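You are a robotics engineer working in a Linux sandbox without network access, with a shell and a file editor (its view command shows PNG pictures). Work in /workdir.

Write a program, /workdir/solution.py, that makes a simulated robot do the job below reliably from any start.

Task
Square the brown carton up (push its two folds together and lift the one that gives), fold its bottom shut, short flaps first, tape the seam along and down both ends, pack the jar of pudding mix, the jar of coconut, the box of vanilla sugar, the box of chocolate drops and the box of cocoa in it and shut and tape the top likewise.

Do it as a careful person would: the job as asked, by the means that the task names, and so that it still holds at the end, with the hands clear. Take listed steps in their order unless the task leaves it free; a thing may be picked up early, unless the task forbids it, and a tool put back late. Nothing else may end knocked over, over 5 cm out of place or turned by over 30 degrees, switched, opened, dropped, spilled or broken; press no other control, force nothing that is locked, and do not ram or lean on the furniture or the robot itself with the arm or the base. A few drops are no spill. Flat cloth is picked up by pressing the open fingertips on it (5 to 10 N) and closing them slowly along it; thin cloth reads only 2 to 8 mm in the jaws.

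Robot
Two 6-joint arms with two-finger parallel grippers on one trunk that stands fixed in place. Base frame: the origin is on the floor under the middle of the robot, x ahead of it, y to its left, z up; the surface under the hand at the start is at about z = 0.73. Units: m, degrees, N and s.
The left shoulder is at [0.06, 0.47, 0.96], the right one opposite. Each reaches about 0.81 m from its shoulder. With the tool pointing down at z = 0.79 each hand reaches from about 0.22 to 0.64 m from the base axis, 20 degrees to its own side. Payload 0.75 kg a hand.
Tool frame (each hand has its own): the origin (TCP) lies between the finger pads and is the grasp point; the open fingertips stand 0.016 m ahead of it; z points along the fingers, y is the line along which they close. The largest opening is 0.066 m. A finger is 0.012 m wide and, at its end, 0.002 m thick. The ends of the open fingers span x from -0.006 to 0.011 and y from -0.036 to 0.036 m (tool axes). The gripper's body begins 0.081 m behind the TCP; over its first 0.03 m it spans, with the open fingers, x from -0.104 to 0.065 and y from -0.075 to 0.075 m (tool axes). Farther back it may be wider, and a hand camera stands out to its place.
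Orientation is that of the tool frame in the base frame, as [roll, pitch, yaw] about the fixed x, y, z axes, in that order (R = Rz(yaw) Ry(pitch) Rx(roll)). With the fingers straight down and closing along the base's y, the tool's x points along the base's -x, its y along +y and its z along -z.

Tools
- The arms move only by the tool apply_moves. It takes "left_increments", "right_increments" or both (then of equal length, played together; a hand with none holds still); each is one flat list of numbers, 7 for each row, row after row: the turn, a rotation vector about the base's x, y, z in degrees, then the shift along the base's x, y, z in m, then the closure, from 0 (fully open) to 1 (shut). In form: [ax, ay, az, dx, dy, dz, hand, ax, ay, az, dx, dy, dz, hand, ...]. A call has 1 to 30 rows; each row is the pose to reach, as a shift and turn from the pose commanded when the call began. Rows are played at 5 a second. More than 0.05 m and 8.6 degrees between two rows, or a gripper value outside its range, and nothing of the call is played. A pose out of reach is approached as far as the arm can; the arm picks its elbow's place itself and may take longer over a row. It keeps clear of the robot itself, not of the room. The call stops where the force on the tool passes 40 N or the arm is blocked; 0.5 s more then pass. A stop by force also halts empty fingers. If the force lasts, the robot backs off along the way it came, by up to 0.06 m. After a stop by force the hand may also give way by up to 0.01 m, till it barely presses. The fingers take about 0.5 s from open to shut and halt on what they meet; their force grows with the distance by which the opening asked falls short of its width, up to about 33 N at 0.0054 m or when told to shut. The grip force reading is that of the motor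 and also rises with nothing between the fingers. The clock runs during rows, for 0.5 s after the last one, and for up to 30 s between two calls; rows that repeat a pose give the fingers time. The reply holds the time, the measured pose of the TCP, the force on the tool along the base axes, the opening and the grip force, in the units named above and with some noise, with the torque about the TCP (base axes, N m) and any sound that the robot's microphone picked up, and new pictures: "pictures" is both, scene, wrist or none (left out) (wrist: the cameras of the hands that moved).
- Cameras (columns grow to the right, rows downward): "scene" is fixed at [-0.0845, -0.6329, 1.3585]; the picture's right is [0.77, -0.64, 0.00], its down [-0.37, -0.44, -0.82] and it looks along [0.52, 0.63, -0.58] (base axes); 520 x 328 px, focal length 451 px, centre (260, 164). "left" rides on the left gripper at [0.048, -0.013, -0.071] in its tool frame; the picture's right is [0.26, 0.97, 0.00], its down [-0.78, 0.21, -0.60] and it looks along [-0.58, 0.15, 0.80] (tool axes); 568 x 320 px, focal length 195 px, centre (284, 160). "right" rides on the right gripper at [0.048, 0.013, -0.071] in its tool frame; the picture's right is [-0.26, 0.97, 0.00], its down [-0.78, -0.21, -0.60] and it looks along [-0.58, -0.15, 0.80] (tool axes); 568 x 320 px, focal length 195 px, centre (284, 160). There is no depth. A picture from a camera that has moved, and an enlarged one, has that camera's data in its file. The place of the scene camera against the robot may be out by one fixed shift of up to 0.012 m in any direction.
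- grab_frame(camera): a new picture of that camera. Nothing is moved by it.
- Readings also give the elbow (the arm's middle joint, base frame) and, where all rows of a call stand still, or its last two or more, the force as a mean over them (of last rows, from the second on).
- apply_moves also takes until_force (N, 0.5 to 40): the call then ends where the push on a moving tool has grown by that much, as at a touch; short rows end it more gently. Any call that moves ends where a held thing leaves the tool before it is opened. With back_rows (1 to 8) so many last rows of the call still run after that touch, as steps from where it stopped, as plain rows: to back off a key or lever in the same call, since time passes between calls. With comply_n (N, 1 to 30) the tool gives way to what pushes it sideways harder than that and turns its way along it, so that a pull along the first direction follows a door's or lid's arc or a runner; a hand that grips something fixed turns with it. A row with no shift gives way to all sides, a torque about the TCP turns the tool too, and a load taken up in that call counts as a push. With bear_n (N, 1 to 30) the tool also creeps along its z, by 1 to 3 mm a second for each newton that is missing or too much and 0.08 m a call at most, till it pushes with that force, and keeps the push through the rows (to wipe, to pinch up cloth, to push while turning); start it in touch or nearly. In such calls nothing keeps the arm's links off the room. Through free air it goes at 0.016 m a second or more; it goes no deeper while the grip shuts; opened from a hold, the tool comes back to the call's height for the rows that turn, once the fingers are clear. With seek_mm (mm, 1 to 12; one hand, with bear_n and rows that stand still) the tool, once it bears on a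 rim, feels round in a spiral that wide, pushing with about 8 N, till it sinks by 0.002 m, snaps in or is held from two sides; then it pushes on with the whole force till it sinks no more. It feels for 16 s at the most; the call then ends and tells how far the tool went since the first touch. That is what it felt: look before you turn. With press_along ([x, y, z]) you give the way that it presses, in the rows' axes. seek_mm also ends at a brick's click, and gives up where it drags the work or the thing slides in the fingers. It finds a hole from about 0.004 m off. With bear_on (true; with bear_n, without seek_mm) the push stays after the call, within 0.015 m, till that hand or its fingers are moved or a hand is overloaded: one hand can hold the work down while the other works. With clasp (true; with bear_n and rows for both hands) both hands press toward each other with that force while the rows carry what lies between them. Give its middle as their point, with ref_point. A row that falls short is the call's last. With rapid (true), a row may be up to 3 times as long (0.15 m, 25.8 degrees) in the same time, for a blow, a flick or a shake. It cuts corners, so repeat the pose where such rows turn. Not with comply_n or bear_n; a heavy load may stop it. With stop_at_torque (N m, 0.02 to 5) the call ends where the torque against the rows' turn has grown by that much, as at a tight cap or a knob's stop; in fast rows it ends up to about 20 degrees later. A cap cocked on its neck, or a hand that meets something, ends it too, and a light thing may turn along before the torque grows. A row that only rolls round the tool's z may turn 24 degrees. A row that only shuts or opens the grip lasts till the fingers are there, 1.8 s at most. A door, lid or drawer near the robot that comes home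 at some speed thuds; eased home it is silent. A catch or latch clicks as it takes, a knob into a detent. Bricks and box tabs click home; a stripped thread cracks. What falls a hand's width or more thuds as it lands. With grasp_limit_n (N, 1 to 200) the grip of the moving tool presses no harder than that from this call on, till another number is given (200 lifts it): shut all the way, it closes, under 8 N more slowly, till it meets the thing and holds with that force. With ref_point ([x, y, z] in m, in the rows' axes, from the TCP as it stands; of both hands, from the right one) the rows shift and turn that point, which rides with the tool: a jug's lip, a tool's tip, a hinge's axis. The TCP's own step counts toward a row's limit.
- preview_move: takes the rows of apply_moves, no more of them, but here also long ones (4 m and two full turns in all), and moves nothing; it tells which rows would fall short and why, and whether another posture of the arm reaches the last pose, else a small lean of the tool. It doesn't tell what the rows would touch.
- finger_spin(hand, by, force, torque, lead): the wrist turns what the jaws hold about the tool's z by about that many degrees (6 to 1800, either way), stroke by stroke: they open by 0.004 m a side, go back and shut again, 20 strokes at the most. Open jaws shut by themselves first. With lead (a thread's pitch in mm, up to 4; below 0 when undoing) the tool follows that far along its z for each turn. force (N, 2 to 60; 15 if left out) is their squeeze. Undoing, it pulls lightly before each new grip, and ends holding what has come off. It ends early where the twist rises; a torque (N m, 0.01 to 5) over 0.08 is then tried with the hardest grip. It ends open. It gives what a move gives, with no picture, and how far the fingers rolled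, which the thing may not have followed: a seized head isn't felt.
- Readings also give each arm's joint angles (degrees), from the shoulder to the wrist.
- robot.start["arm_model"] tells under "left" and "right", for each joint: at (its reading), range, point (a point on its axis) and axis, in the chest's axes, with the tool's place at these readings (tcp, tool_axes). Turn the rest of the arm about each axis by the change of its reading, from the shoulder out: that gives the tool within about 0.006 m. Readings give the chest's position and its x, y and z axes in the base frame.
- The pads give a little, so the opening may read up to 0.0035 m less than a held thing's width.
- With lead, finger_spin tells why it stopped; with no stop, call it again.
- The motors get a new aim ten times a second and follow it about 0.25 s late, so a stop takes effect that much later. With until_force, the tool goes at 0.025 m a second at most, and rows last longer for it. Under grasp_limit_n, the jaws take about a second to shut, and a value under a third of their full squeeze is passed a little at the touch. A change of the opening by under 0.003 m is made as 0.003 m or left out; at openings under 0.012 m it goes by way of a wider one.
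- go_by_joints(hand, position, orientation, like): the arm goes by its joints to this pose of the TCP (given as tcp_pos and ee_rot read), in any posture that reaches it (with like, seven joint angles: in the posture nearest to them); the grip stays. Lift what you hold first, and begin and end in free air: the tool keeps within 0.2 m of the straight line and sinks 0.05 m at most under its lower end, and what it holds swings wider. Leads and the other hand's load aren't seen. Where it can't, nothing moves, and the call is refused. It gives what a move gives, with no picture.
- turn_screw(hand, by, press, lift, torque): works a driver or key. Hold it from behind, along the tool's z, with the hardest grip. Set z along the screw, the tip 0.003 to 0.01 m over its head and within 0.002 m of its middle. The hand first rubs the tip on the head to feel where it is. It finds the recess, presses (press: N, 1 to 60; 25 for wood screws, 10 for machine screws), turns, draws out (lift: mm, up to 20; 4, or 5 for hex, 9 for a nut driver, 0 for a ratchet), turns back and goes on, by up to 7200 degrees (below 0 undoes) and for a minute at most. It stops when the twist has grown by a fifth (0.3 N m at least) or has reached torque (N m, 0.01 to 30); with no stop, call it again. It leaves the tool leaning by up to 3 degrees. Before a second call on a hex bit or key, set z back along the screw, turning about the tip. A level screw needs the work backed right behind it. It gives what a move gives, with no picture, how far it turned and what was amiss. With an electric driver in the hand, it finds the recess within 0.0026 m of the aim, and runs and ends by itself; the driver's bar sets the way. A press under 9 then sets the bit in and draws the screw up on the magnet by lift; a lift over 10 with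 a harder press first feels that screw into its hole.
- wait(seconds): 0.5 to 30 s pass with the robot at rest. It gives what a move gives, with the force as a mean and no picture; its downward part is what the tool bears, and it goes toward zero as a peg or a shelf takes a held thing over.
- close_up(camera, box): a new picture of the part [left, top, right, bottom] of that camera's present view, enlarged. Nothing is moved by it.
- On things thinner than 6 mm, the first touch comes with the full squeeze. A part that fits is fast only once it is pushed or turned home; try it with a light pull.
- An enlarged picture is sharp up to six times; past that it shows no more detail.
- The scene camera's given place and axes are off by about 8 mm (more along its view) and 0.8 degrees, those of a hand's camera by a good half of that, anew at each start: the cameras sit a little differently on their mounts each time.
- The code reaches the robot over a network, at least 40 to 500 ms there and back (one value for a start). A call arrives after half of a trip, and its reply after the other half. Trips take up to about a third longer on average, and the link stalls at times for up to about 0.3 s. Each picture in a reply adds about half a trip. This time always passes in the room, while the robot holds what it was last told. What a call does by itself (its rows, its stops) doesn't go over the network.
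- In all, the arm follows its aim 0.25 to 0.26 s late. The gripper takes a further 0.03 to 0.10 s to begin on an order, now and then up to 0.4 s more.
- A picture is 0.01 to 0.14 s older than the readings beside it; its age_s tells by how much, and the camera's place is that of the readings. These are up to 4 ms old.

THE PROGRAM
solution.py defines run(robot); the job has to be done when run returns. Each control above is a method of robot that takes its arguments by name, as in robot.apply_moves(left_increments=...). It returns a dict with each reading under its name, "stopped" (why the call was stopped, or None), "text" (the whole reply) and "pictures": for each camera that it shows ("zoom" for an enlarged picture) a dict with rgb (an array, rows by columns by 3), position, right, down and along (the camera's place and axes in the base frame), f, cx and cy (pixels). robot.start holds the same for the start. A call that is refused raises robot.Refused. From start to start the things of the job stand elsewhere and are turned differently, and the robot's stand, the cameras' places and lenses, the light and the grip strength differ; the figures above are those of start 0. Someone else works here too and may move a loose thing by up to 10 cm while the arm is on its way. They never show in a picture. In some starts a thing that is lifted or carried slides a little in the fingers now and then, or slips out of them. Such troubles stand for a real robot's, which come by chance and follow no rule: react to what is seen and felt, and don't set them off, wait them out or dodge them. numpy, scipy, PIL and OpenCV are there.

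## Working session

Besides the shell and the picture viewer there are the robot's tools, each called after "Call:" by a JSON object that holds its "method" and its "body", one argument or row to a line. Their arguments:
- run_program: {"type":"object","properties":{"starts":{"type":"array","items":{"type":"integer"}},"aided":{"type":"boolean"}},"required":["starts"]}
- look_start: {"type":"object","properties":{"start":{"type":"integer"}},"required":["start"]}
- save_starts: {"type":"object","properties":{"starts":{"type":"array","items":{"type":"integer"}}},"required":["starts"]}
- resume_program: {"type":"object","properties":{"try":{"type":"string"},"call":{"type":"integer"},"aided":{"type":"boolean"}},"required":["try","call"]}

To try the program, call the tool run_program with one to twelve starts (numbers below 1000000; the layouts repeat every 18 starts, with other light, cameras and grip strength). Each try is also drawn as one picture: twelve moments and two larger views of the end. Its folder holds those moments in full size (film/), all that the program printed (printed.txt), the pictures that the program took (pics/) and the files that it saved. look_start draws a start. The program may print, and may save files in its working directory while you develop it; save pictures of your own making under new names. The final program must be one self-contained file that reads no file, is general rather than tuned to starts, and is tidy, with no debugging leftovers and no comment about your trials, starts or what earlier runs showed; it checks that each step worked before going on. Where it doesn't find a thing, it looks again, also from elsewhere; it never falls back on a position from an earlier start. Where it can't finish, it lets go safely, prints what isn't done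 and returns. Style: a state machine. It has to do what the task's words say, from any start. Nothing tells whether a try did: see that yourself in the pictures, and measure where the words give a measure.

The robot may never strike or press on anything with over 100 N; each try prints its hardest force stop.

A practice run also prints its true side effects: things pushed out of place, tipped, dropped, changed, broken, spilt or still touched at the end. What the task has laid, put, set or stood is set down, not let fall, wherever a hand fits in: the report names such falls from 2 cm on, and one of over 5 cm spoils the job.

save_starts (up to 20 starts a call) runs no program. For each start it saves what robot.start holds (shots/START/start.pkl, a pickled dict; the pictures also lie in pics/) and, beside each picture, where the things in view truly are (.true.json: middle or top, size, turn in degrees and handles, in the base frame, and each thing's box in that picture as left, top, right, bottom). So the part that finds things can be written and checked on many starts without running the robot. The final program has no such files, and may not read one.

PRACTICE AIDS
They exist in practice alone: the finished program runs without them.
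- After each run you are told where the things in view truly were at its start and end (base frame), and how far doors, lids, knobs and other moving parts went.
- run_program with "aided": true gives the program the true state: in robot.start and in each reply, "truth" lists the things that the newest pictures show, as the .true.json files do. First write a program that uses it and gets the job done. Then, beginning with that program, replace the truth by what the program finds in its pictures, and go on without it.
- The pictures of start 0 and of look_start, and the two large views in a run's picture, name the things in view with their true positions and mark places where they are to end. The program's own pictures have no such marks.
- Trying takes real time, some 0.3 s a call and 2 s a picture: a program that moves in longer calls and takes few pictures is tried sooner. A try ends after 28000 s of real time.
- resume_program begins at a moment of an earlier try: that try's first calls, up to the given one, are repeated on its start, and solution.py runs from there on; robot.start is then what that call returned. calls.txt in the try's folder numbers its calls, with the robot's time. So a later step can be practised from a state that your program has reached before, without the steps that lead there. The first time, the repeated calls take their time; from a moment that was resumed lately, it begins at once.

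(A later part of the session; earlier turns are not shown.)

```bash
cd /workdir && sed -n 760,1063p src/d_job.py
```

```text
        rig.go(between(rest), rows=3)
        rig.go(*[between(angle, force=3) for angle in range(rest + 3, 94, 3)])
        for _ in range(3):
            sunk = (LENGTH / 2 - FLAP - rig.opening(RIGHT) / 2) / FINGER_TAPER
            above_level = rig.tip(RIGHT)[2] + sunk - (TABLE + carton.hinge - CARD)
            if above_level > 0.003 and sunk < 0.036:
                width = min(rig.arm[RIGHT].width, rig.opening(RIGHT) + 0.005)
                rig.go(rig.by(RIGHT, -Z * min(above_level + 0.002, 0.008), width), rows=2)
        note('down', rig.opening(RIGHT))
        rig.go(*map(far, np.arange(carton.angle(-Y) - 15, 98, 8)), far(98), far(98, 0.056))
        note('far', rig.opening(LEFT))
        self.check_flat(LEFT, rig.tip(LEFT) - rig.arm[LEFT].R[:, 1] * 0.028)
        carton.numbers[[4, 5, 7]] = 88, 88, 53
        rig.go(between(92, 0.04), between(92, 0.04, 0.11))
        rig.travel({RIGHT: shifted(near(carton.angle(Y) - 15)[RIGHT], n * 0.025)})
        rig.go(*[{**near(angle), **far(98, 0.056, 5 * cos(angle) * bent(Y, angle))}
                 for angle in (*np.arange(carton.angle(Y) - 15, 97, 7), 98)])
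        note('near')
        self.check_flat(RIGHT, rig.tip(RIGHT))
        carton.numbers[6] = 53
        rig.wait(10)
        rig.go(*[{**near(angle, 0), **far(angle, force=0)} for angle in (95, 80, 65, 50, 30)], step=0.012)
        rig.go({**rig.by(LEFT, Z * 0.07), **rig.by(RIGHT, Z * 0.07)})
        rig.obstacles['carton'] = carton.box()
        return 'fetch_gun'

    def check_flat(self, hand, fingertip):
        note('flat', fingertip[2] - TABLE - self.carton.hinge, look=False)
        if fingertip[2] > TABLE + self.carton.hinge + 0.018:
            raise Trouble(f'the flap under the {hand} hand does not go down')

    # ------------------------------------------------------------ taping

    def gun_grasps(self, place, slack):
        """Ways to come at the tape gun's handle, turned by up to `slack`, the best first."""
        found = []
        for skew, tilt in itertools.product(np.linspace(-slack, slack, 7), (6, 11, 16, 21, 26)):
            grasp = GUN_GRASP._replace(askew=Rz(skew) @ Ry(tilt))
            down = grasp.taking(place)
            path = [grasp.taking(place, back) for back in (0.07, 0.05, 0.025)] + [shifted(down, Z * z) for z in (0, 0.04, 0.08, 0.12)]
            room, spare = self.rig.rate(RIGHT, path, ignore=[self.gun.name, 'load'])
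            if room > 0 and spare > 3:
                found.append(grasp._replace(cost=abs(skew) / 2 + tilt / 3 - min(spare, 16) - min(room, 0.008) * 500))
        return sorted(found, key=lambda grasp: grasp.cost)

    def fetch_gun(self):
        """Takes the tape gun, once the long flaps are seen to lie over the short ones."""
        if min(self.inspect().numbers[6:]) < 30:
            self.count('folding the long flaps')
            return 'fold_longs'
        self.done.add('shutting the ' + self.end())
        self.take_gun()
        return 'hold_shut'

    def take_gun(self):
        if RIGHT not in self.holding:
            self.pick(self.gun, lambda: self.gun_grasps(self.gun.place, 12))

    def hold_shut(self):
        """The left fingertips press both long flaps down, and with them the carton."""
        rig, carton = self.rig, self.carton

        def astride(height, width, force=0):
            return {LEFT: tips(carton.at(0.04, 0, carton.hinge + height), tool(carton.yaw + 180, 40), width, -Z * force)}

        for height in (0.085, 0.125):
            rig.travel({**astride(0.08, OPEN), RIGHT: Roller(rig, carton, GUN_GRASP).goal(-0.15, height, 70)})
            self.check_hold(RIGHT)
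            if self.gauge_gun():
                break
        rig.go(astride(0.048, OPEN), settle=1)
        rig.go(astride(0.028, 0.06, 3), astride(0.014, 0.04, 8), astride(0.002, 0.028, 16), step=0.006)
        note('held')
        self.check_flat(LEFT, rig.tip(LEFT))
        return 'tape'

    def gauge_gun(self):
        """Sees with the left hand's camera how the tape gun has settled in the right hand."""
        views, (p, R) = self.sight.look(LEFT), self.rig.pose(RIGHT)

        def held(x):
            return Goal(GUN_GRASP.goal.p + [x[0], 0, x[1]], Ry(x[2]) @ GUN_GRASP.goal.R)

        def model(x):
            goal = held(x)
            return [([p + (part - goal.p) @ goal.R @ R.T for part in GUN_TAPE], views[0].pose)]

        found = max((fit(views, model, [0, 0, swing], [0.003, 0.005, 5], 'tape', [14, 9, 6, 4, 3]) for swing in (2, 9, -4)),
                    key=lambda found: found.quality)
        note('gauged', found.x[:2], found.x[2], found.quality * 100, look=False)
        seen = found.quality > 0.3
        self.holding[RIGHT] = self.gun, Grasp(RIGHT, held(found.x)) if seen else GUN_GRASP
        return seen

    def tape(self):
        """One strip: up the far wall, along the seam and down the near wall, where the blade cuts it."""
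        rig, carton = self.rig, self.carton
        roller, t, end = Roller(rig, carton, self.holding[RIGHT][1]), carton.axes[:, 0], LENGTH / 2 + CARD + ROLLER_RADIUS

        def aside(height, force=0):
            return {LEFT: tips(carton.at(0.02, -0.052, carton.hinge + height), tool(carton.yaw + 125, 34, -20), 0, -Z * force)}

        self.check_hold(RIGHT)
        roller.to(-end - 0.02, 0.02, 70)
        for force in (9, 12):
            roller.to(-end - 0.01, -0.055, 70)
            far = roller.lay((1, 0), -end, (-0.056, -0.038, -0.02, -0.002), 70, force)
            given = np.clip(roller.at()[0] + end - 0.006, 0, 0.04)
            if far > 1:
                break
        roller.to(-end - 0.006, 0, 70)
        roller.to(-end - 0.003, 0.026, 70)
        for landing in np.array([-0.1, -0.085]) + given:
            trim = roller.trim.copy()
            roller.to(landing, 0.022, 70)
            top = roller.lay((0, -1), ROLLER_RADIUS - 0.002, (landing, landing + 0.018), 70, 8)
            if roller.at()[0] > landing + 0.009:
                break
            roller.trim = trim
            roller.to(landing - 0.004, 0.028, 70)
        else:
            raise Trouble('the roller is caught at the edge')
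        top += roller.lay((0, -1), ROLLER_RADIUS - 0.002, np.linspace(landing + 0.018, -0.025, 3)[1:], 70, 8)
        note('begun')
        rig.go(rig.by(LEFT, Z * 0.03), rig.by(LEFT, Z * 0.08 + t * 0.095 - carton.axes[:, 1] * 0.08), step=0.015)
        carton.numbers[4:] = 88
        top += roller.lay((0, -1), ROLLER_RADIUS - 0.002, np.arange(-0.002, 0.11, 0.022), 65, 8)
        rig.travel(aside(0.04))
        rig.go(aside(0.01), aside(0.002, 16), step=0.008)
        roller.to(0.112, 0.024, 60)
        for beyond in (0.008, 0.022):
            roller.to(end + beyond + 0.004, 0.02, 30)
            roller.to(end + beyond, -0.008, 30)
            if roller.at()[2] < 0:
                break
        else:
            raise Trouble('the roller does not go down the near wall')
        near = roller.lay((-1, 0), end - 0.004, (-0.006, -0.024, -0.042, -0.06), 30, 8)
        roller.to(end - 0.004, -0.06, 52, (-8, 0))
        roller.to(end + 0.025, -0.05, 45)
        roller.to(end + 0.03, 0.08, 45)
        rig.go(rig.by(LEFT, Z * 0.06))
        note('taped', [far, top, near])
        if min(far, near) < 2 or top < 6:
            raise Trouble('the tape has not taken everywhere')
        self.strips += 1
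        return 'stow_gun'

    def stow_gun(self):
        """Lays the tape gun back where it was: head first, as it hangs in the fingers."""
        rig = self.rig
        self.take_gun()
        grasp = first(self.gun_grasps(self.gun_home, 15), 'the tape gun cannot be put back')
        down, droop = grasp.taking(self.gun_home, width=0), -0.19 * grasp.askew[2, 0]
        rig.travel({RIGHT: shifted(down, Z * (0.05 + droop))}, settle=1)
        self.check_hold(RIGHT)
        rig.go({RIGHT: shifted(down, Z * (0.01 + droop))}, step=0.015)
        rig.go({RIGHT: shifted(down, -Z * 0.003)}, step=0.006)
        self.gun.place = self.gun_home + Z * heading(grasp.askew[:, 0])
        rig.obstacles[self.gun.name] = self.gun.box()
        self.let_go(RIGHT, 0.05)
        rig.go({RIGHT: grasp.taking(self.gun_home, 0.07)}, step=0.02)
        return 'judge_tape'

    def judge_tape(self):
        """Goes on if a whole strip has been laid, and is seen to hold the flaps down."""
        carton = self.inspect()
        laid, self.strips = self.strips, 0
        note('share', carton.taped_share(self.views) * 100, look=False)
        if not laid or carton.taped_share(self.views) < 0.7 or min(carton.numbers[6:]) < 80:
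            self.count('taping', 3)
            return 'fetch_gun'
        self.done.add('taping the ' + self.end())
        return 'tip_over' if self.end() == 'bottom' else 'finish'

    # ------------------------------------------------------------ turning the carton over

    def tip_over(self):
        """A quarter turn, with the long walls clasped between the fingertips of both hands."""
        rig, carton = self.rig, self.carton
        start, end = carton.numbers[:3], np.array([max(0.41, self.packing_place[0]), -0.03, 175])

        def clasp(hand, part, gap=0., force=0, lift=0.012):
            x, y, yaw = start + (end - start) * part
            tilt, axes, out = 90 * part, Rz(yaw) @ Ry(-90 * part), Y * MIRROR[hand]
            middle = on_table(x, y) + Z * (0.1135 * sin(tilt) + 0.1255 * cos(tilt) + lift + 0.012 * sin(2 * tilt))
            R = axes @ Ry(swing) @ frame(-out * cos(lean) - X * sin(lean), Z * side)
            return tips(middle + axes @ out * (WIDTH / 2 + CARD + gap), R, OPEN, -axes @ out * force)

        paths = {}
        for hand in HANDS:
            plans = []
            for lean, swing, side in itertools.product((10, 20, 30, 40, 50), range(-120, 1, 15), (1, -1)):
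                path = ([clasp(hand, 0, 0.028, 0, 0), clasp(hand, 0, 0.008, 0, 0), clasp(hand, 0, 0, 9, 0)]
                        + [clasp(hand, part, 0, 9) for part in np.linspace(0, 1, 10)]
                        + [clasp(hand, 1, 0, 9, -0.002), clasp(hand, 1, 0.008, 0, 0), clasp(hand, 1, 0.028, 0, 0.01)])
                plans.append((hand, path, lean / 4 + abs(swing + 45) / 50))
            paths[hand] = rig.best(plans, ample=20)[1]
        keys = [dict(zip(HANDS, goals)) for goals in zip(*paths.values())]
        rig.travel(keys[0])
        rig.go(keys[1], settle=1)
        rig.go(keys[2], rows=4)
        note('clasped')
        self.turning_into(Carton('on its side', [*(end - [0, 0, 180]), 0, 0, 0, 0, 0]))
        rig.go(*keys[3:-3], step=0.012)
        note('turned')
        rig.go(*keys[-3:], step=0.006)
        note('released')
        return 'judge_rest'

    # ------------------------------------------------------------ packing

    def splay(self):
        """Bends both long flaps outward, each with one finger, to make room for the hand."""
        if self.shift(self.packing_place):
            return 'splay'
        rig, carton = self.rig, self.carton
        if max(carton.numbers[6:]) < -25:
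            return 'pack'
        self.count('bending the flaps outward')

        def hook(hand, angle, force=0, back=0.):
            out = Y * MIRROR[hand]
            R = carton.axes @ Ry(lean) @ frame(-Z * cos(tilt) - out * sin(tilt), out * side)
            point = carton.on_flap(out, angle, 0.054, -0.002) + R[:, 1] * side * 0.025 - R[:, 2] * back
            return tips(point, R, 0.05, carton.flap_axes(out, angle)[1] * force)

        paths = {}
        for hand in HANDS:
            plans, now = [], carton.angle(Y * MIRROR[hand])
            for lean, tilt, side in itertools.product((0, 15, 30, -15), (25, 35), (1, -1)):
                path = ([hook(hand, now + 27, 0, 0.05), hook(hand, now + 27)]
                        + [hook(hand, now + (-72 - now) * part, 8 * min(1, part * 3)) for part in np.linspace(0, 1, 10)]
                        + [hook(hand, -55), hook(hand, -20), hook(hand, -15, 0, 0.06)])
                plans.append((hand, path, abs(lean) / 5 + tilt / 5))
            paths[hand] = rig.best(plans, ample=20)[1]
        keys = [dict(zip(HANDS, goals)) for goals in zip(*paths.values())]
        rig.travel(keys[0], settle=1)
        rig.go(*keys[1:-3], step=0.01)
        note('bent')
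        rig.wait(5)
        rig.go(*keys[-3:], step=0.012)
        carton.numbers[6:] = -38
        rig.obstacles['carton'] = carton.box()
        return 'splay'

    def pack(self):
        """Sets the next of the goods down in its place in the carton, while the right hand's camera looks on."""
        rig, carton = self.rig, self.carton
        waiting = self.unpacked()
        if not waiting:
            return 'fold_shorts'
        thing = waiting[0]
        a, n, yaw, lean, tilt = SLOTS[thing.name]
        if thing.fall or not self.grasps(thing, LEFT, (lean,)):
            return 'retrieve'
        grasp = self.pick(thing, lambda: self.grasps(thing, LEFT, (lean,)))

        def over(height, width=0.):
            R = carton.axes @ Rz(yaw) @ Rx(tilt) @ Ry(lean) @ DOWN @ grasp.goal.R.T
            return {LEFT: grasp.holding(carton.at(a, n, 2 * CARD + height), R, width=width)}

        rig.travel(over(0.19), settle=1)
        self.check_hold(LEFT)
        if not carton.measure(self.sight.look('scene', *HANDS), 0.3):
            raise Trouble('the carton cannot be made out')
        rig.go(over(0.19), over(0.075), settle=1)
        rig.go(over(0.003), step=0.012)
        note('lowered', rig.opening(LEFT))
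        self.check_hold(LEFT)
        if rig.pose(LEFT)[0][2] > rig.arm[LEFT].p[2] + 0.012:
            raise Trouble(f'the {thing.name} does not go down')
        rig.go(over(-0.002), step=0.005)
        thing.place = np.r_[carton.at(a, n, 0)[:2], heading(rig.arm[LEFT].R @ grasp.goal.R.T @ X)]
        self.done.add('packing the ' + thing.name)
        self.let_go(LEFT, min(OPEN, thing.waist + 0.013))
        rig.go(over(0.06, None), over(0.17, None))
        packed(self, thing)
        return 'pack'

    def unpacked(self):
        return [thing for thing in self.goods if 'packing the ' + thing.name not in self.done]

    def retrieve(self):
        """Stands the next of the goods where it is easy to take; one that cannot be got out of the carton stays in it."""
        rig, waiting = self.rig, self.unpacked()
        thing = waiting[0]
        self.count(f'getting at the {thing.name}')
        near = [other for other in waiting if norm(other.place[:2] - thing.place[:2]) < (0.01 if thing.in_carton else 0.12)]
        parts = {**dict(enumerate(self.inspect().sides())),
                 **{other.name: other.box() for other in self.goods if other not in waiting}}
        del rig.obstacles['carton']
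        rig.obstacles.update(parts)
        try:
            if not self.move_aside(near):
                if thing.in_carton:
                    del rig.obstacles[thing.name]
                    self.done.add('packing the ' + thing.name)
                else:
                    self.draw_nearer(thing)
        finally:
            rig.obstacles = {name: box for name, box in rig.obstacles.items() if name not in parts}
            rig.obstacles['carton'] = self.carton.box()
        return 'pack'
```

```bash
cd /workdir && cat dev.py hooks.py build.py; cat off.py; grep -n "pry\|reach" runs/089_start46/log.txt | cut -c1-300 | head -30
```

```text
# ================= development hooks
import os, pickle, sys, time, types
np.set_printoptions(precision=3, suppress=True, linewidth=200)
_m = types.ModuleType('solmod'); sys.modules['solmod'] = _m
for _k, _v in list(globals().items()):
    if isinstance(_v, type) and _v.__module__ == Job.__module__: _v.__module__ = 'solmod'; setattr(_m, _k, _v)
class Spy:
    def __init__(s, robot): s.r = robot; s.n = 0; s.start = robot.start; s.Refused = robot.Refused; s.truth = {}; s.last = robot.start; s.note(robot.start); s.log = []
    def note(s, r):
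        for t in r.get('truth') or []: s.truth[t['name']] = dict(t, at=s.n)
    def __getattr__(s, k):
        f = getattr(s.r, k)
        def g(**a):
            s.n += 1; r = f(**a); s.last = {**s.last, **r}; s.note(r)
            if r.get('stopped'): print('   STOP call', s.n, r['stopped'][:200])
            for l in r['text'].split('\n'):
                if 'as far as the arm can' in l and k != 'preview_move': print('   SHORT call', s.n, l[-400:])
            return r
        return g
def key(r): return np.r_[r['clock'] / 5, r['left_joint angles'], r['right_joint angles']]
def save(job):
    spy = job.rig.robot; job.rig.wait(0.5); job.rig.robot = None; rd = job.rig.reading; job.rig.reading = {}
    pickle.dump((job, spy.n, spy.truth), open('/workdir/ck/' + '_'.join('%.1f' % v for v in key(spy.last)) + '.ck', 'wb')); job.rig.robot = spy; job.rig.reading = rd
def nearest(r):
    fs = [f for f in os.listdir('/workdir/ck') if f.endswith('.ck')]; d = [np.abs(np.array(f[:-3].split('_'), float) - key(r)) for f in fs]
    d = [e.max() + e[0] + e.sum() / 5 for e in d]; print('checkpoint distance', np.sort(d)[:2], 'clock', r['clock'])
    return '/workdir/ck/' + fs[int(np.argmin(d))]
exec(open('/workdir/hooks.py').read())
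def run(robot):
    import traceback
    out = sys.stdout; sys.stdout = open('log.txt', 'w', buffering=1)
    try: run_(robot)
    except Exception: traceback.print_exc(file=sys.stdout, limit=-4)
    sys.stdout = out
def run_(robot):
    spy = Spy(robot); t0 = time.time()
    if robot.start['clock'] > 0:
        f = nearest(robot.start)
        old, spy.n, truth = pickle.load(open(f, 'rb')); spy.truth = {**truth, **spy.truth}; job = Job(spy)
        for o, n in ((old.rig, job.rig), (old, job)):
            for k, v in vars(n).items(): vars(o).setdefault(k, v)
        job = old; job.rig.robot = spy; job.rig.reading = dict(robot.start); resumed(job)
    else: job = Job(spy)
    global JOB; JOB = job
    if 'experiment' in globals(): experiment(job)
    while job.state and job.state != STOP_AT:
        save(job); s = job.state; print(f'== {s} call {spy.n} t {spy.last["clock"]:.0f} real {time.time()-t0:.0f} cpu {time.process_time():.0f}', flush=True)
        job.step(); after(job, s)
    save(job); print(f'== END {job.state} call {spy.n} t {spy.last["clock"]:.0f} real {time.time()-t0:.0f} cpu {time.process_time():.0f}')
def resumed(job):
    if job.state is None: job.state = RESUME_AS
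    for t, fresh in zip(job.goods + [job.gun], goods() + [tape_gun()]): 
        vars(t).setdefault('fall', None)
        if t.place is None and job.carton: a, n, yaw = SLOTS[t.name][:3]; t.place = np.r_[job.carton.at(a, n, 0)[:2], job.carton.yaw + yaw]
def found_note(job, thing, views, fits):
    spy = job.rig.robot; best = {}
    for q, way, x in fits:
        k = tuple(np.round(np.array(way.size) * 1000).astype(int).tolist())
        if q > best.get(k, (-1,))[0]: best[k] = q, x
    t = spy.truth.get(thing.name) or {}
    print('   finds', f'#{spy.n}', thing.name, '; '.join(f'{k} {q:.2f} {x[:2]} {x[2]:.0f}' for k, (q, x) in best.items()), '| true', t.get('centre'), t.get('yaw'), t.get('tilt'))
    pickle.dump((bare_views(views), thing, dict(t), job.carton, job.goods), open(f'f{spy.n}.pkl', 'wb'))
def flap_truth(spy, fresh=6):
    o = {}
    for k, t in spy.truth.items():
        if 'now' in t and 'carton' in k and t['at'] > spy.n - fresh:
            w = k.split()[2:]
            if w[1] == 'wall': o['w'] = round(180 - t['now'], 1) if w[0] == 'back' else t['now']
            elif abs(t['now']) > 0.3: o[w[0][0] + w[1][0].upper()] = t['now']
    return o
def true_carton(spy, fresh=6):
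    th = flap_truth(spy, 999).get('w', 2.)
    d = np.array([0, -cos(th), sin(th)]); n = np.array([0, sin(th), cos(th)]); h = Z * CARD; V = Y * 0.11; A = []; B = []
    M = {'front': (h / 2, -Z, 0.0505), 'back': (h * 1.5 + 0.15 * d, Z, 0.0505), 'left': (h + V + 0.075 * d + 0.00175 * n, n, 0.047), 'right': (h - V + 0.075 * d - 0.00175 * n, -n, 0.047)}
    for k, t in spy.truth.items():
        if 'now' in t and 'carton' in k and t['at'] > spy.n - fresh:
            w = k.split()[2:]; c, n, e = M[w[0]]
            if w[1] == 'wall': A.append(c); B.append(t['centre']); continue
            sg = 1 if w[1] == 'top' else -1
            A += [c + sg * e * X, c + sg * (e + 0.0375 * cos(t['now'])) * X - n * 0.0375 * sin(t['now'])]; B += [t['pivot'], t['centre']]
    if len(A) < 5: return None
    A = np.array(A); B = np.array(B); G = Rotation.align_vectors(B - B.mean(0), A - A.mean(0))[0].as_matrix(); C = B.mean(0) - G @ A.mean(0)
    if abs(G[2, 0]) < 0.7: return np.r_[C[:2], heading(G[:, 0]), np.degrees(np.arccos(min(1, G[2, 2])))]
    mid = C + G @ (M['front'][0] + M['back'][0]) / 2
    return np.r_[mid[:2], (heading(G[:, 1]) - 45) % 180 + 45, np.degrees(np.arccos(min(1, abs(G[2, 0]))))]
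def note(tag, *values, look=True):
    rig = JOB.rig; spy = rig.robot; s = ''
    if look and spy.truth and not OFFLINE:
        rig.call('grab_frame', camera='scene'); t = true_carton(spy, 1); s = ' '.join(f'{k}={v}' for k, v in sorted(flap_truth(spy, 1).items())) + f' at {t}'
    mm = lambda v: v if isinstance(v, str) else (np.asarray(v) * 1000).round(1) if np.abs(v).max() < 0.3 else np.round(v, 2)
    lag = [((rig.pose(h)[0] - rig.arm[h].p) * 1000).round() for h in HANDS]
    if tag == 'roll': return print('    ', f'#{spy.n}', *[str(mm(v)).replace('. ', ' ').replace('.]', ']').replace('  ', ' ') for v in [np.round(v, 3) if np.size(v) > 1 else v for v in values]])
    print('  ', tag, f'#{spy.n}', *map(mm, values), '|', s, '| lag', *lag, 'F', *[round(norm(rig.reading[h + '_wrist_force'])) for h in HANDS])
OFFLINE = False
def thing_error(spy, t):
    c = [v for k, v in spy.truth.items() if ('jar' if 'jar' in t.name else t.name.split()[-1]) in k]
    if not c or t.place is None: return 'unknown  '
    v = min(c, key=lambda v: norm(v['centre'][:2] - t.place[:2]))
    return f"{((t.place[:2] - v['centre'][:2]) * 1000).round()} {0 if 'jar' in t.name else wrap(t.place[2] - v['yaw'], 180):.1f} tilt {v['tilt']}"
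_fit = fit; LAST = []
def fit(views, model, x, spread, colour, reaches):
    f = _fit(views, model, x, spread, colour, reaches); LAST.append(f)
    if len(x) > 20: print('calibration quality', round(f.quality, 2), 'L', f.x[3:9].round(1), (f.x[9:12]*1000).round(), 'R', f.x[15:21].round(1), (f.x[21:24]*1000).round())
    return f
def bare_views(views):
    for v in views: v.scores = {}; vars(v).pop('colours', None)
    return views
_find = Job.find_things
def find_things(job, views):
    pickle.dump((bare_views(views), job.carton, job.sight.errors, job.rig.robot.truth, job.rig.robot.log), open('survey.pkl', 'wb')); _find(job, views)
Job.find_things = find_things
_measure = Carton.measure
def measure(c, views, *more):
    LAST.clear(); was = c.numbers.copy(); good = _measure(c, views, *more); f = max(LAST, key=lambda f: f.quality); spread = None; spy = JOB.rig.robot; t = true_carton(spy, 3) if spy.truth else None
    print('   measured', f'#{spy.n}', c.rest, f"q {f.quality:.2f}{"" if good else "NO"}/{len(LAST)}", c.numbers[:2], c.numbers[2:].round(), *(() if t is None else ('err', ((f.x[:3] - t[:3]) * [1000, 1000, 1]).round(1), ' '.join(f'{k}={v}' for k, v in sorted(flap_truth(spy, 3).items())))))
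    pickle.dump((bare_views(views), c.rest, was, spread, f), open(f'm{spy.n}{"" if good else "x"}.pkl', 'wb'))
    return good
Carton.measure = measure
_sees = Job.sees
def sees(job, thing, views):
    LAST.clear(); was = thing.place; good = _sees(job, thing, views); spy = job.rig.robot
    print('   sees', f'#{spy.n}', thing.name, good, f'q {LAST[0].quality:.2f}/{len(LAST)} moved', ((thing.place - was) * [1000, 1000, 1]).round(), 'err', thing_error(spy, thing))
    if len(LAST) > 1: pickle.dump((bare_views(views), thing, was), open(f's{spy.n}.pkl', 'wb'))
    return good
Job.sees = sees
_travel = Rig.travel
def travel(rig, goals, settle=0):
    _travel(rig, goals, 0)
    for h in goals: a = rig.arm[h]; rig.robot.log.append((h, a.q.copy(), rig.joints(h) - a.q, a.way.copy(), rig.reading[h + '_wrist_force']))
    for _ in range(settle): rig.settle(*goals)
Rig.travel = travel
def after(job, state):
    spy = job.rig.robot
    if state == 'tell_jars' and spy.truth and job.state == 'clear':
        print('   jars right:', [norm(np.array(spy.truth[t.name]['centre'][:2]) - t.place[:2]) < 0.02 for t in job.goods[:2]])
        print('  ', '; '.join(f'{t.name.split()[-1]} {thing_error(spy, t)[:-7]}' for t in job.goods + [job.gun]))
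        t = spy.truth.get('carton leaflet'); b = job.rig.obstacles['leaflet']
        print('   leaflet', (b.centre - b.axes @ [0.05, 0, 0.15])[:2], round(heading(b.axes[:, 0])), t and ((np.array(t['centre']) - Rz(t['yaw'] + 90)[:, 0] * 0.0965)[:2], t['yaw'] + 90), 'edge', round(job.edge, 3), job.opening_place, job.work_place, job.packing_place)

_save = save
def save(job):
    views, job.views = job.views, []; _save(job); job.views = views
RESUME_AS = 'splay'
def gun_in_hand(job):
    spy = job.rig.robot; job.rig.call('grab_frame', camera='right'); t = spy.truth.get('red tape gun')
    if t: p, R = job.rig.pose(RIGHT); G = R @ GUN_GRASP.goal.R.T; print('   gun off (gun axes)', ((np.array(t['centre']) - p - G @ (Z * 0.029 - GUN_GRASP.goal.p)) @ G * 1000).round(1), t['yaw'], t['tilt'], 'model', round(heading(G[:, 0])), round(np.degrees(np.arccos(G[2, 2]))), 'fresh', spy.n - t['at'])
_after = after
def after(job, state):
    _after(job, state)
    if state in ('hold_shut', 'tape') and not OFFLINE and job.rig.robot.truth: gun_in_hand(job)

def packed(job, thing):
    spy = job.rig.robot
    if OFFLINE or not spy.truth: return
    job.rig.call('grab_frame', camera='left'); job.rig.call('grab_frame', camera='scene'); t = true_carton(spy, 2); o = []
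    for k, v in spy.truth.items():
        if ('jar' in k or 'box' in k) and v['at'] > spy.n - 2 and t is not None:
            p = (np.array(v['centre']) - on_table(*t[:2])) @ Rz(t[2])
            if norm(p) < 0.15: o.append(f"{k.split()[-1]} {(p * 1000).round()} {wrap(v['yaw'] - t[2], 180):.0f} tilt {v['tilt']}")
    print('   packed', SLOTS[thing.name], '|', '; '.join(o), t)

def faulted(e):
    import traceback
    if not isinstance(e, Trouble): print('CRASH', traceback.format_exc(limit=-3))
import glob,re,sys
src='\n\n'.join(open(f).read() for f in sorted(glob.glob('/workdir/src/*.py')))
if len(sys.argv)>1 and sys.argv[1]=='final':
    src=re.sub(r'(?m)^ *(note|packed|faulted|found_note)\(.*\)\n','',src)
    src=src.replace("""        best = first(sorted(rated, key=lambda plan: plan[0]), 'no hand has room to work at the carton')
        return best[1:]""","""        return first(sorted(rated, key=lambda plan: plan[0]), 'no hand has room to work at the carton')[1:]""")
    open('/workdir/solution.py','w').write(src)
else:
    dev=open('/workdir/dev.py').read().replace("exec(open('/workdir/hooks.py').read())",open('/workdir/hooks.py').read())
    if len(sys.argv)>2: dev+=open('/workdir/'+sys.argv[2]).read()
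    open('/workdir/solution.py','w').write(src+'\nSTOP_AT=%r\n'%(sys.argv[1] if len(sys.argv)>1 else None)+dev)
compile(open('/workdir/solution.py').read(),'solution.py','exec')
"""load a checkpoint of a run offline, with a kinematic robot: job=load('078_start12', call)"""
from fake import *
import os,re,sys,types,time
S.OFFLINE=True
def load(run,call,state=None):
    line=[l for l in open(f'runs/{run}/calls.txt') if l.split()[0]==str(call)][0]; clock=float(line.split()[1])
    want=[l for l in open(f'runs/{run}/log.txt') if l.startswith('==') and f'call {call} ' in l][0].split()
    t0=os.path.getmtime(f'runs/{run}/log.txt'); ref=pickle.load(open(f'runs/{run}/survey.pkl','rb'))[2]['left'] if os.path.exists(f'runs/{run}/survey.pkl') else None
    for f in sorted(os.listdir('ck'),key=lambda f:abs(os.path.getmtime('ck/'+f)-t0)):
        if abs(float(f.split('_')[0])*5-clock)<0.6:
            job,n,truth=pickle.load(open('ck/'+f,'rb'))
            if n==call and (ref is None or np.allclose(ref,job.sight.errors['left'])): break
    else: raise SystemExit('no checkpoint')
    fk=Fake(0); v=np.array(f[:-3].split('_'),float)
    for h,q in zip(S.HANDS,(v[1:8],v[8:])):
        fk.q[h]=np.delete(q,2); fk.cmd[h]=job.rig.arm[h].sent; a=S.links(h,fk.q[h])
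        fk.r.update({h+'_tcp_pos':a.p,h+'_ee_rot':Rotation.from_matrix(a.R).as_euler('xyz',degrees=True),h+'_joint angles':q,h+'_opening':job.rig.arm[h].width})
    spy=S.Spy(fk); spy.n=n; fresh=S.Job(spy)
    for o,nw in ((job.rig,fresh.rig),(job,fresh)):
        for k,v in vars(nw).items(): vars(o).setdefault(k,v)
    job.rig.robot=spy; job.rig.reading=dict(fk.r); S.JOB=job; job.true=truth; S.resumed(job)
    if state: job.state=state
    return job
def blind():
    S.Job.sees=lambda *a:True; S.Carton.measure=lambda *a:True; S.Job.check_hold=lambda *a:None; S.Job.check_flat=lambda *a:None
def trace(hand):
    row=S.Arm.row; T=[]
    def r(a,q):
        if a.hand==hand: T.append(q.copy())
        return row(a,q)
    S.Arm.row=r; return T
32:== pry call 143 t 243 real 329 cpu 16
43:== pry call 184 t 301 real 392 cpu 17
54:== pry call 222 t 358 real 459 cpu 18
```

```bash
cd /workdir && cat src/a_geom.py; ls runs/090_start118; sed -n 90,125p runs/090_start118/calls.txt | tr '\n' ';'
```

```text
"""Squares up a flat carton, shuts and tapes its bottom, packs it, and shuts and tapes its top.

Lengths are in metres and angles in degrees. The job is a state machine (class Job): each state
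looks, acts, checks what it did and names the next state.
"""
import itertools
import re
from dataclasses import dataclass, replace
from functools import cache, cached_property
from typing import NamedTuple

import cv2
import numpy as np
from scipy.ndimage import map_coordinates
from scipy.spatial.transform import Rotation

LEFT, RIGHT = HANDS = ('left', 'right')
OTHER = {LEFT: RIGHT, RIGHT: LEFT}
X, Y, Z = np.eye(3)
DOWN = np.diag([-1., 1, -1])
TABLE = 0.73


class Trouble(Exception):
    """A step did not go as planned."""


class Defeat(Exception):
    """A step has failed too often."""


def first(options, complaint):
    if not options:
        raise Trouble(complaint)
    return options[0]


# ---------------------------------------------------------------- geometry

def sin(angle):
    return np.sin(np.radians(angle))


def cos(angle):
    return np.cos(np.radians(angle))


def wrap(angle, period=360):
    return (angle + period / 2) % period - period / 2


def norm(vector):
    return np.sqrt(np.dot(vector, vector))


def unit(vector):
    return np.asarray(vector, float) / norm(vector)


def heading(vector):
    return np.degrees(np.arctan2(vector[1], vector[0]))


def about(axis, angle):
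    matrix, i, j = np.eye(3), (axis + 1) % 3, (axis + 2) % 3
    matrix[i, i] = matrix[j, j] = cos(angle)
    matrix[j, i] = sin(angle)
    matrix[i, j] = -matrix[j, i]
    return matrix


def Rx(angle):
    return about(0, angle)


def Ry(angle):
    return about(1, angle)


def Rz(angle):
    return about(2, angle)


def turn(vector):
    return cv2.Rodrigues(np.radians(np.asarray(vector, float)))[0]


def turn_of(matrix):
    return np.degrees(Rotation.from_matrix(matrix).as_rotvec())


def frame(pointing, closing):
    """Tool axes from the way the fingers point and, roughly, the line along which they close."""
    z = unit(pointing)
    y = unit(closing - z * (closing @ z))
    return np.column_stack([np.cross(y, z), y, z])


def tool(azimuth, dip, roll=0):
    """Tool axes pointing along an azimuth, `dip` below level; unrolled, the camera is underneath."""
    return Rz(azimuth) @ Ry(dip - 90) @ DOWN @ Rz(roll)


def on_table(x, y):
    return np.array([x, y, TABLE])


CUBE = np.array(list(itertools.product((0., 1.), repeat=3)))


def slab(origin, a, b, c):
    return origin + CUBE @ np.array([a, b, c])


def block(low, high):
    return slab(np.array(low), *np.diag(np.subtract(high, low)))


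def drum(x, y, radius, low, high):
    return np.array([[x + radius * cos(a), y + radius * sin(a), z]
                     for a in range(0, 360, 20) for z in (low, high)])


class Box(NamedTuple):
    """An obstacle."""
    centre: np.ndarray
    axes: np.ndarray
    half: np.ndarray


def standing_box(x, y, yaw, half_length, half_width, height):
    return Box(on_table(x, y) + Z * height / 2, Rz(yaw), np.array([half_length, half_width, height / 2]))


def box_gap(balls, boxes):
    """Least distance between balls (rows of x, y, z, radius) and boxes."""
    centre, axes, half = (np.array(part) for part in zip(*boxes))
    out = np.abs((balls[None, :, :3] - centre[:, None]) @ axes) - half[:, None]
    return (np.linalg.norm(np.maximum(out, 0), axis=2) + np.minimum(out.max(2), 0) - balls[:, 3]).min()


def ball_gap(a, b):
    return (np.linalg.norm(a[:, None, :3] - b[None, :, :3], axis=2) - a[:, None, 3] - b[None, :, 3]).min()


def moved(balls, p, R):
    return np.c_[p + balls[:, :3] @ R.T, balls[:, 3]]


# ---------------------------------------------------------------- the arms' kinematics and shape

SHOULDER = {LEFT: np.array([0.06, 0.47, 0.96]), RIGHT: np.array([0.06, -0.47, 0.96])}
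MIRROR = {LEFT: -1, RIGHT: 1}
UPPER_ARM, CRANK, FOREARM, HAND = 0.305941, 11.3099, 0.3, 0.1997
RANGE = np.array([[-175, 175], [-104, 70], [22, 178], [-175, 175], [-105, 126], [-175, 175]], float)
FLANGE = np.array([[0., 0, 1], [0, 1, 0], [-1, 0, 0]])
OPEN = 0.066
FINGERTIP = np.array([0.0025, 0, 0.016])
FINGER_TAPER = 0.455


class Links(NamedTuple):
    p: np.ndarray
    R: np.ndarray
    elbow: np.ndarray
    wrist: np.ndarray
    axes: np.ndarray


def links(hand, q):
    side = MIRROR[hand]
    base = Rz(side * q[0])
    elbow = SHOULDER[hand] + base @ Ry(q[1] + CRANK)[:, 2] * UPPER_ARM
    forearm = base @ Ry(q[1] + q[2] - 90)
    wrist = elbow + forearm[:, 0] * FOREARM
    rolled = forearm @ Rx(side * q[3])
    last = rolled @ Ry(q[4]) @ Rx(side * q[5])
    axes = np.array([side * Z, base[:, 1], base[:, 1], side * forearm[:, 0], rolled[:, 1], side * last[:, 0]])
    return Links(wrist + last[:, 0] * HAND, last @ FLANGE, elbow, wrist, axes)


def jacobian(hand, arm):
    """Shift (m) and turn (rad) of the tool for each radian of each joint."""
    levers = arm.p - np.array([SHOULDER[hand]] * 2 + [arm.elbow] + [arm.wrist] * 3)
    return np.vstack([np.cross(arm.axes, levers).T, arm.axes.T])


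def joints_for(hand, p, R, near=None):
    """Joint angles for a tool pose, nearest to `near` if that is given; None if out of reach."""
    side, wrist = MIRROR[hand], p - R[:, 2] * HAND - SHOULDER[hand]
    span = norm(wrist)
    if not 0.1 < span < UPPER_ARM + FOREARM - 1e-4:
        return None
    at_shoulder = np.degrees(np.arccos((UPPER_ARM ** 2 + span ** 2 - FOREARM ** 2) / (2 * UPPER_ARM * span)))
    at_elbow = np.degrees(np.arccos((UPPER_ARM ** 2 + FOREARM ** 2 - span ** 2) / (2 * UPPER_ARM * FOREARM)))
    q2, q3 = heading([wrist[2], norm(wrist[:2])]) - at_shoulder - CRANK, 180 - at_elbow + CRANK
    rest = (Rz(heading(wrist)) @ Ry(q2 + q3 - 90)).T @ R @ FLANGE.T
    q4, q6 = heading([-rest[2, 0], rest[1, 0]]), heading([rest[0, 2], rest[0, 1]])
    q5 = np.degrees(np.arccos(np.clip(rest[0, 0], -1, 1)))
    q = np.array([side * heading(wrist), q2, q3, side * q4, q5, side * q6])
    if near is None:
        return q
    both = [q, q * [1, 1, 1, 1, -1, 1] + [0, 0, 0, 180, 0, 180]]
    for each in both:
        each[3::2] = near[3::2] + wrap(each[3::2] - near[3::2])
    return min(both, key=lambda each: np.abs(each - near).sum())


def follow(hand, p, R, last):
    """Joint angles for the next pose of a path; the forearm's roll is damped at a straight wrist."""
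    q = joints_for(hand, p, R, last)
    if q is None or (abs(q[3] - last[3]) < 12 and abs(q[4]) > 3):
        return q
    q, damping = last.copy(), np.diag([0, 0, 0, 0.12, 0, 0])
    for _ in range(6):
        arm = links(hand, q)
        slopes = jacobian(hand, arm) * np.repeat([np.radians(1000), 1], 3)[:, None]
        wanted = np.r_[(p - arm.p) * 1000, turn_of(R @ arm.R.T), damping @ (last - q)]
        q = q + np.linalg.lstsq(np.vstack([slopes, damping]), wanted, rcond=None)[0]
    return q


def margin(q):
    """Degrees left to the nearest end of a joint's useful range."""
    return -99. if q is None else min((q - RANGE[:, 0]).min(), (RANGE[:, 1] - q).min())


def easy(q):
    """Whether a posture is a plain one, in front of the robot."""
    return margin(q) > 8 and -20 < q[0] < 100 and q[1] > -30 and q[2] < 150 and abs(q[3]) < 100 and q[4] > 15


@cache
def hand_balls(width_mm):
    """The gripper as balls in its tool frame."""
    balls = []
    for z in np.arange(0.012, -0.08, -0.008):
        thick = min(0.002 + (0.016 - z) * 0.4, 0.036)
        balls += [[0.003, side * (width_mm / 1000 + thick) / 2, z, max(thick / 2, 0.005)] for side in (-1, 1)]
    balls += [[x, y, -0.096, 0.017] for x in (-0.012, 0.012) for y in np.linspace(-0.06, 0.06, 7)]
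    balls += [[x, y, z, 0.02] for y in (-0.008, 0.008)
              for x, z in ((-0.05, -0.115), (-0.068, -0.105), (-0.087, -0.105), (-0.08, -0.125))]
    balls += [[x, y, z, 0.018] for y in (-0.013, 0.013) for x, z in ((0.05, -0.078), (0.04, -0.098))]
    return np.array(balls + [[0, 0, z, 0.04] for z in (-0.13, -0.16, -0.2)])


def arm_balls(hand, q, width):
    arm, along = links(hand, q), np.linspace(0, 1, 8)[1:, None]
    bones = np.vstack([arm.wrist + (arm.elbow - arm.wrist) * along,
                       arm.elbow + (SHOULDER[hand] - arm.elbow) * along[:-2]])
    return np.vstack([moved(hand_balls(round(width * 1000)), arm.p, arm.R), np.c_[bones, np.full(12, 0.04)]])


class Goal(NamedTuple):
    """Where a hand is to go; what is None stays as it is. `push` is the force it is to exert."""
    p: np.ndarray = None
    R: np.ndarray = None
    width: float = None
    push: np.ndarray = None


def tips(point, R, width=0., push=None):
    """The goal that puts the middle between the fingertips at a point."""
    return Goal(point - R @ FINGERTIP, R, width, push)


def finger(point, R, width=OPEN, push=None):
    """The goal that puts the tip of the finger on the tool's -y side at a point."""
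    return tips(point + R[:, 1] * width / 2, R, width, push)


def shifted(goal, shift):
    return goal._replace(p=goal.p + shift)
calls.txt
film
film.png
pics
printed.txt
solution.py
90 180.4 s apply_moves;91 182.0 s apply_moves;92 183.8 s apply_moves;93 186.9 s apply_moves;94 187.9 s apply_moves;95 189.5 s apply_moves;96 190.9 s apply_moves;97 192.5 s apply_moves;98 194.1 s apply_moves;99 197.0 s apply_moves;100 198.2 s apply_moves;101 198.4 s grab_frame;102 200.0 s apply_moves;103 201.0 s apply_moves;104 202.4 s apply_moves;105 204.0 s apply_moves;106 205.7 s apply_moves;107 212.1 s apply_moves;108 213.1 s apply_moves;109 214.7 s apply_moves;110 216.1 s apply_moves;111 217.7 s apply_moves;112 219.2 s apply_moves;113 225.7 s apply_moves;114 226.0 s grab_frame;115 226.4 s grab_frame;116 226.8 s grab_frame;117 231.5 s apply_moves;118 234.5 s apply_moves;119 235.5 s apply_moves;120 237.1 s apply_moves;121 238.1 s apply_moves;122 239.1 s apply_moves;123 244.3 s apply_moves;124 245.9 s apply_moves;125 249.7 s apply_moves;
```

```bash
cd /workdir && sed -n 20,70p runs/089_start46/log.txt | cut -c1-330; grep -h SHORT runs/08[259]_*/log.txt | cut -c1-260 | head -20
```

```text
== clear call 95 t 168 real 239 cpu 15
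   sees #98 box of vanilla sugar True q 0.94/1 moved [ 1.  1. -1.] err [-2.  6.] 1.5 tilt 0
   grip #102 38.4 [-2.1  0.  -2.5] |  | lag [2. 0. 2.] [-0. -3. -1.] F 20 1
== clear call 110 t 189 real 268 cpu 15
   sees #113 box of cocoa True q 0.90/1 moved [ 0.  1. -1.] err [-1.  4.] 0.9 tilt 0
   grip #117 44.0 [-0.4  0.   3. ] |  | lag [-0.  3. -3.] [-0. -3. -1.] F 7 0
== clear call 125 t 212 real 296 cpu 16
== position call 126 t 214 real 298 cpu 16
   measured #130 lying q 0.77/1 [ 0.323 -0.134] [16.  1.] err [ 3.3 -0.2  0.3] w=2.0
   slid #136 10.8 |  | lag [-4.  2. -2.] [-4. -2. -0.] F 8 26
== position call 138 t 237 real 323 cpu 16
   measured #142 lying q 0.76/1 [ 0.427 -0.061] [-3.  2.] err [0.4 1.1 0.4] w=2.0
== pry call 143 t 243 real 329 cpu 16
   over #151 [-129.2   -3.7    5. ] 0.4 |  | lag [ 1.  1. -1.] [ 1. -2.  2.] F 4 24
   pin #154 [-121.2   -2.1    2.1] | w=2.0 at [ 0.426 -0.062 -2.884  0.112] | lag [-0.  3. -1.] [ 2. -2.  2.] F 23 23
   lifted #156 | bB=-0.5 fT=1.1 lT=-0.6 w=2.1 at [ 0.442 -0.031 -6.478  0.079] | lag [-1.  2. -2.] [ 1. -0.  1.] F 28 9
== judge_opening call 161 t 274 real 360 cpu 17
   measured #165 lying q 0.75/1 [ 0.441 -0.03 ] [-6.  2.] err [-0.8  0.9  0.7] bB=-0.5 fT=1.1 lT=-0.6 w=2.1
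== position call 166 t 279 real 366 cpu 17
   measured #170 lying q 0.67/4 [ 0.441 -0.03 ] [-6.  2.] err [-0.3  1.3  0.6] bB=-0.5 fT=1.1 lT=-0.6 w=2.1
   slid #177 10.4 |  | lag [-3.  1. -2.] [-1.  2.  0.] F 8 18
== position call 179 t 295 real 384 cpu 17
   measured #183 lying q 0.77/1 [ 0.432 -0.056] [-0.  2.] err [0.4 0.8 0.5] bB=-0.5 fT=1.0 lT=-0.6 w=2.0
== pry call 184 t 301 real 392 cpu 17
   over #189 [-129.5   -4.3    6.2] 0.2 |  | lag [1. 1. 0.] [ 1. -0.  2.] F 16 17
   pin #192 [-119.6   -4.8    2.3] | bB=-0.5 fT=1.0 lT=-0.6 w=2.0 at [ 0.432 -0.057 -0.594  0.071] | lag [ 1.  0. -1.] [ 1. -0.  2.] F 19 18
   lifted #194 | bB=-0.4 fT=1.1 lB=0.4 lT=-0.8 w=2.8 at [ 0.447 -0.022 -4.295  0.505] | lag [-1.  1. -3.] [-1.  1.  0.] F 20 10
== judge_opening call 199 t 330 real 422 cpu 17
   measured #203 lying q 0.81/1 [ 0.447 -0.02 ] [-4.  3.] err [-0.7  1.5  0.5] bB=-0.4 fT=1.1 lB=0.4 lT=-0.8 w=2.8
== position call 204 t 336 real 430 cpu 18
   measured #208 lying q 0.70/1 [ 0.447 -0.02 ] [-4.  3.] err [0.2 1.5 0.4] bB=-0.4 fT=1.1 lB=0.4 lT=-0.8 w=2.8
   slid #215 10.6 |  | lag [-3.  2. -2.] [-2.  2. -0.] F 9 19
== position call 217 t 352 real 451 cpu 18
   measured #221 lying q 0.75/1 [ 0.429 -0.058] [-1.  2.] err [1.  1.1 0.3] bB=-0.4 fT=1.1 lT=-0.8 w=2.0
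== pry call 222 t 358 real 459 cpu 18
   over #230 [-131.2   -5.2    5.2] 0.3 |  | lag [-1. -0. -1.] [ 0. -1.  2.] F 3 23
   pin #233 [-121.5   -4.5    2.1] | bB=-0.4 fT=1.1 lT=-0.8 w=2.1 at [ 0.429 -0.06  -0.856  0.086] | lag [-1.  0. -1.] [ 0. -1.  2.] F 20 22
   lifted #235 | bB=-3.5 fB=-5.3 fT=1.8 lT=-0.8 rB=6.8 w=41.1 at [ 0.431 -0.043  0.083 15.89 ] | lag [-2.  0. -1.] [-2. -1. -1.] F 18 12
== judge_opening call 240 t 389 real 500 cpu 18
   measured #244 lying q 0.73/1 [ 0.432 -0.052] [-1. 13.] err [ 1.3 -0.8  0.8] bB=0.4 fT=1.3 lB=-0.4 lT=-0.8 rB=0.5 w=13.7
== squeeze call 245 t 394 real 508 cpu 18
   bend #253 123 117.4 | bB=0.4 lB=-0.4 lT=-0.8 rB=0.5 rT=0.9 w=124.6 at [ 0.433 -0.054 -0.752  0.048] | lag [-1.  1. -1.] [3. 2. 8.] F 17 15
   bend #255 125 113.2 | bB=0.4 lB=-0.4 lT=-0.8 rB=0.5 rT=0.9 w=127.4 at [ 0.433 -0.054 -0.816  0.083] | lag [-1.  1. -1.] [2. 3. 7.] F 15 15
   bend #257 127 110.5 | bB=0.4 lB=-0.4 lT=-0.8 rB=0.5 rT=0.9 w=129.9 at [ 0.434 -0.055 -1.036  0.684] | lag [ 1.  4. -1.] [3. 3. 7.] F 15 21
   bend #259 129 105.8 | bB=0.4 lB=-0.4 lT=-0.8 rB=0.5 rT=0.9 w=135.0 at [ 0.435 -0.061 -0.994  2.241] | lag [ 1.  5. -1.] [4. 0. 6.] F 15 20
   bend #261 131 105.6 | bB=0.4 lB=-0.4 lT=-0.8 rB=0.5 rT=0.9 w=135.0 at [ 0.437 -0.059 -0.745  2.238] | lag [ 2.  7. -1.] [ 5. -1.  9.] F 14 25
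   bend #263 133 105.5 | bB=0.4 lB=-0.4 lT=-0.8 rB=0.5 rT=0.9 w=135.0 at [ 0.438 -0.058 -0.643  2.298] | lag [ 3.  9. -1.] [ 7. -2. 13.] F 14 27
== judge_opening call 266 t 445 real 581 cpu 19
   measured #270 lying q 0.68/1 [ 0.436 -0.049] [-0. 92.] err [1.8 2.6 0.2] bB=0.4 fT=1.1 lB=-0.4 lT=-0.7 rB=0.5 rT=0.8 w=92.5
== stand call 271 t 450 real 588 cpu 19
   best #271 32.39 right 3.3 |  | lag [-2. -1.  0.] [-1. -0. -1.] F 8 12
   SHORT call 437 right hand out of reach, approached as far as the arm can: row 5 (row 5: the arm would meet the robot's body; short by 0.008 m and 0.0 degrees)
   SHORT call 439 right hand out of reach, approached as far as the arm can: row 1 (row 1: the arm would meet the robot's body; short by 0.012 m and 0.0 degrees)
   SHORT call 444 right hand out of reach, approached as far as the arm can: row 1 (row 1: the arm would meet the robot's body; short by 0.012 m and 0.0 degrees)
   SHORT call 448 right hand out of reach, approached as far as the arm can: row 1 (row 1: the arm would meet the robot's body; short by 0.012 m and 0.0 degrees)
   SHORT call 452 right hand out of reach, approached as far as the arm can: row 1 (row 1: the arm would meet the robot's body; short by 0.012 m and 0.0 degrees)
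   SHORT call 456 right hand out of reach, approached as far as the arm can: row 1 (row 1: the arm would meet the robot's body; short by 0.012 m and 0.0 degrees)
   SHORT call 460 right hand out of reach, approached as far as the arm can: row 1 (row 1: the arm would meet the robot's body; short by 0.011 m and 0.0 degrees)
   SHORT call 464 right hand out of reach, approached as far as the arm can: row 1 (row 1: the arm would meet the robot's body; short by 0.012 m and 0.0 degrees)
   SHORT call 468 right hand out of reach, approached as far as the arm can: row 1 (row 1: the arm would meet the robot's body; short by 0.012 m and 0.0 degrees)
   SHORT call 472 right hand out of reach, approached as far as the arm can: row 1 (row 1: the arm would meet the robot's body; short by 0.012 m and 0.0 degrees)
   SHORT call 476 right hand out of reach, approached as far as the arm can: row 1 (row 1: the arm would meet the robot's body; short by 0.012 m and 0.0 degrees)
   SHORT call 480 right hand out of reach, approached as far as the arm can: row 1 (row 1: the arm would meet the robot's body; short by 0.012 m and 0.0 degrees)
   SHORT call 215 right hand out of reach, approached as far as the arm can: row 1 (row 1: the arm can't take that pose from this posture; short by 0.0 m and 3.0 degrees)
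```

```bash
cd /workdir && cp -r src src_090 && cp solution.py final_090.py && python build.py squeeze && echo built
```

```text
built
```

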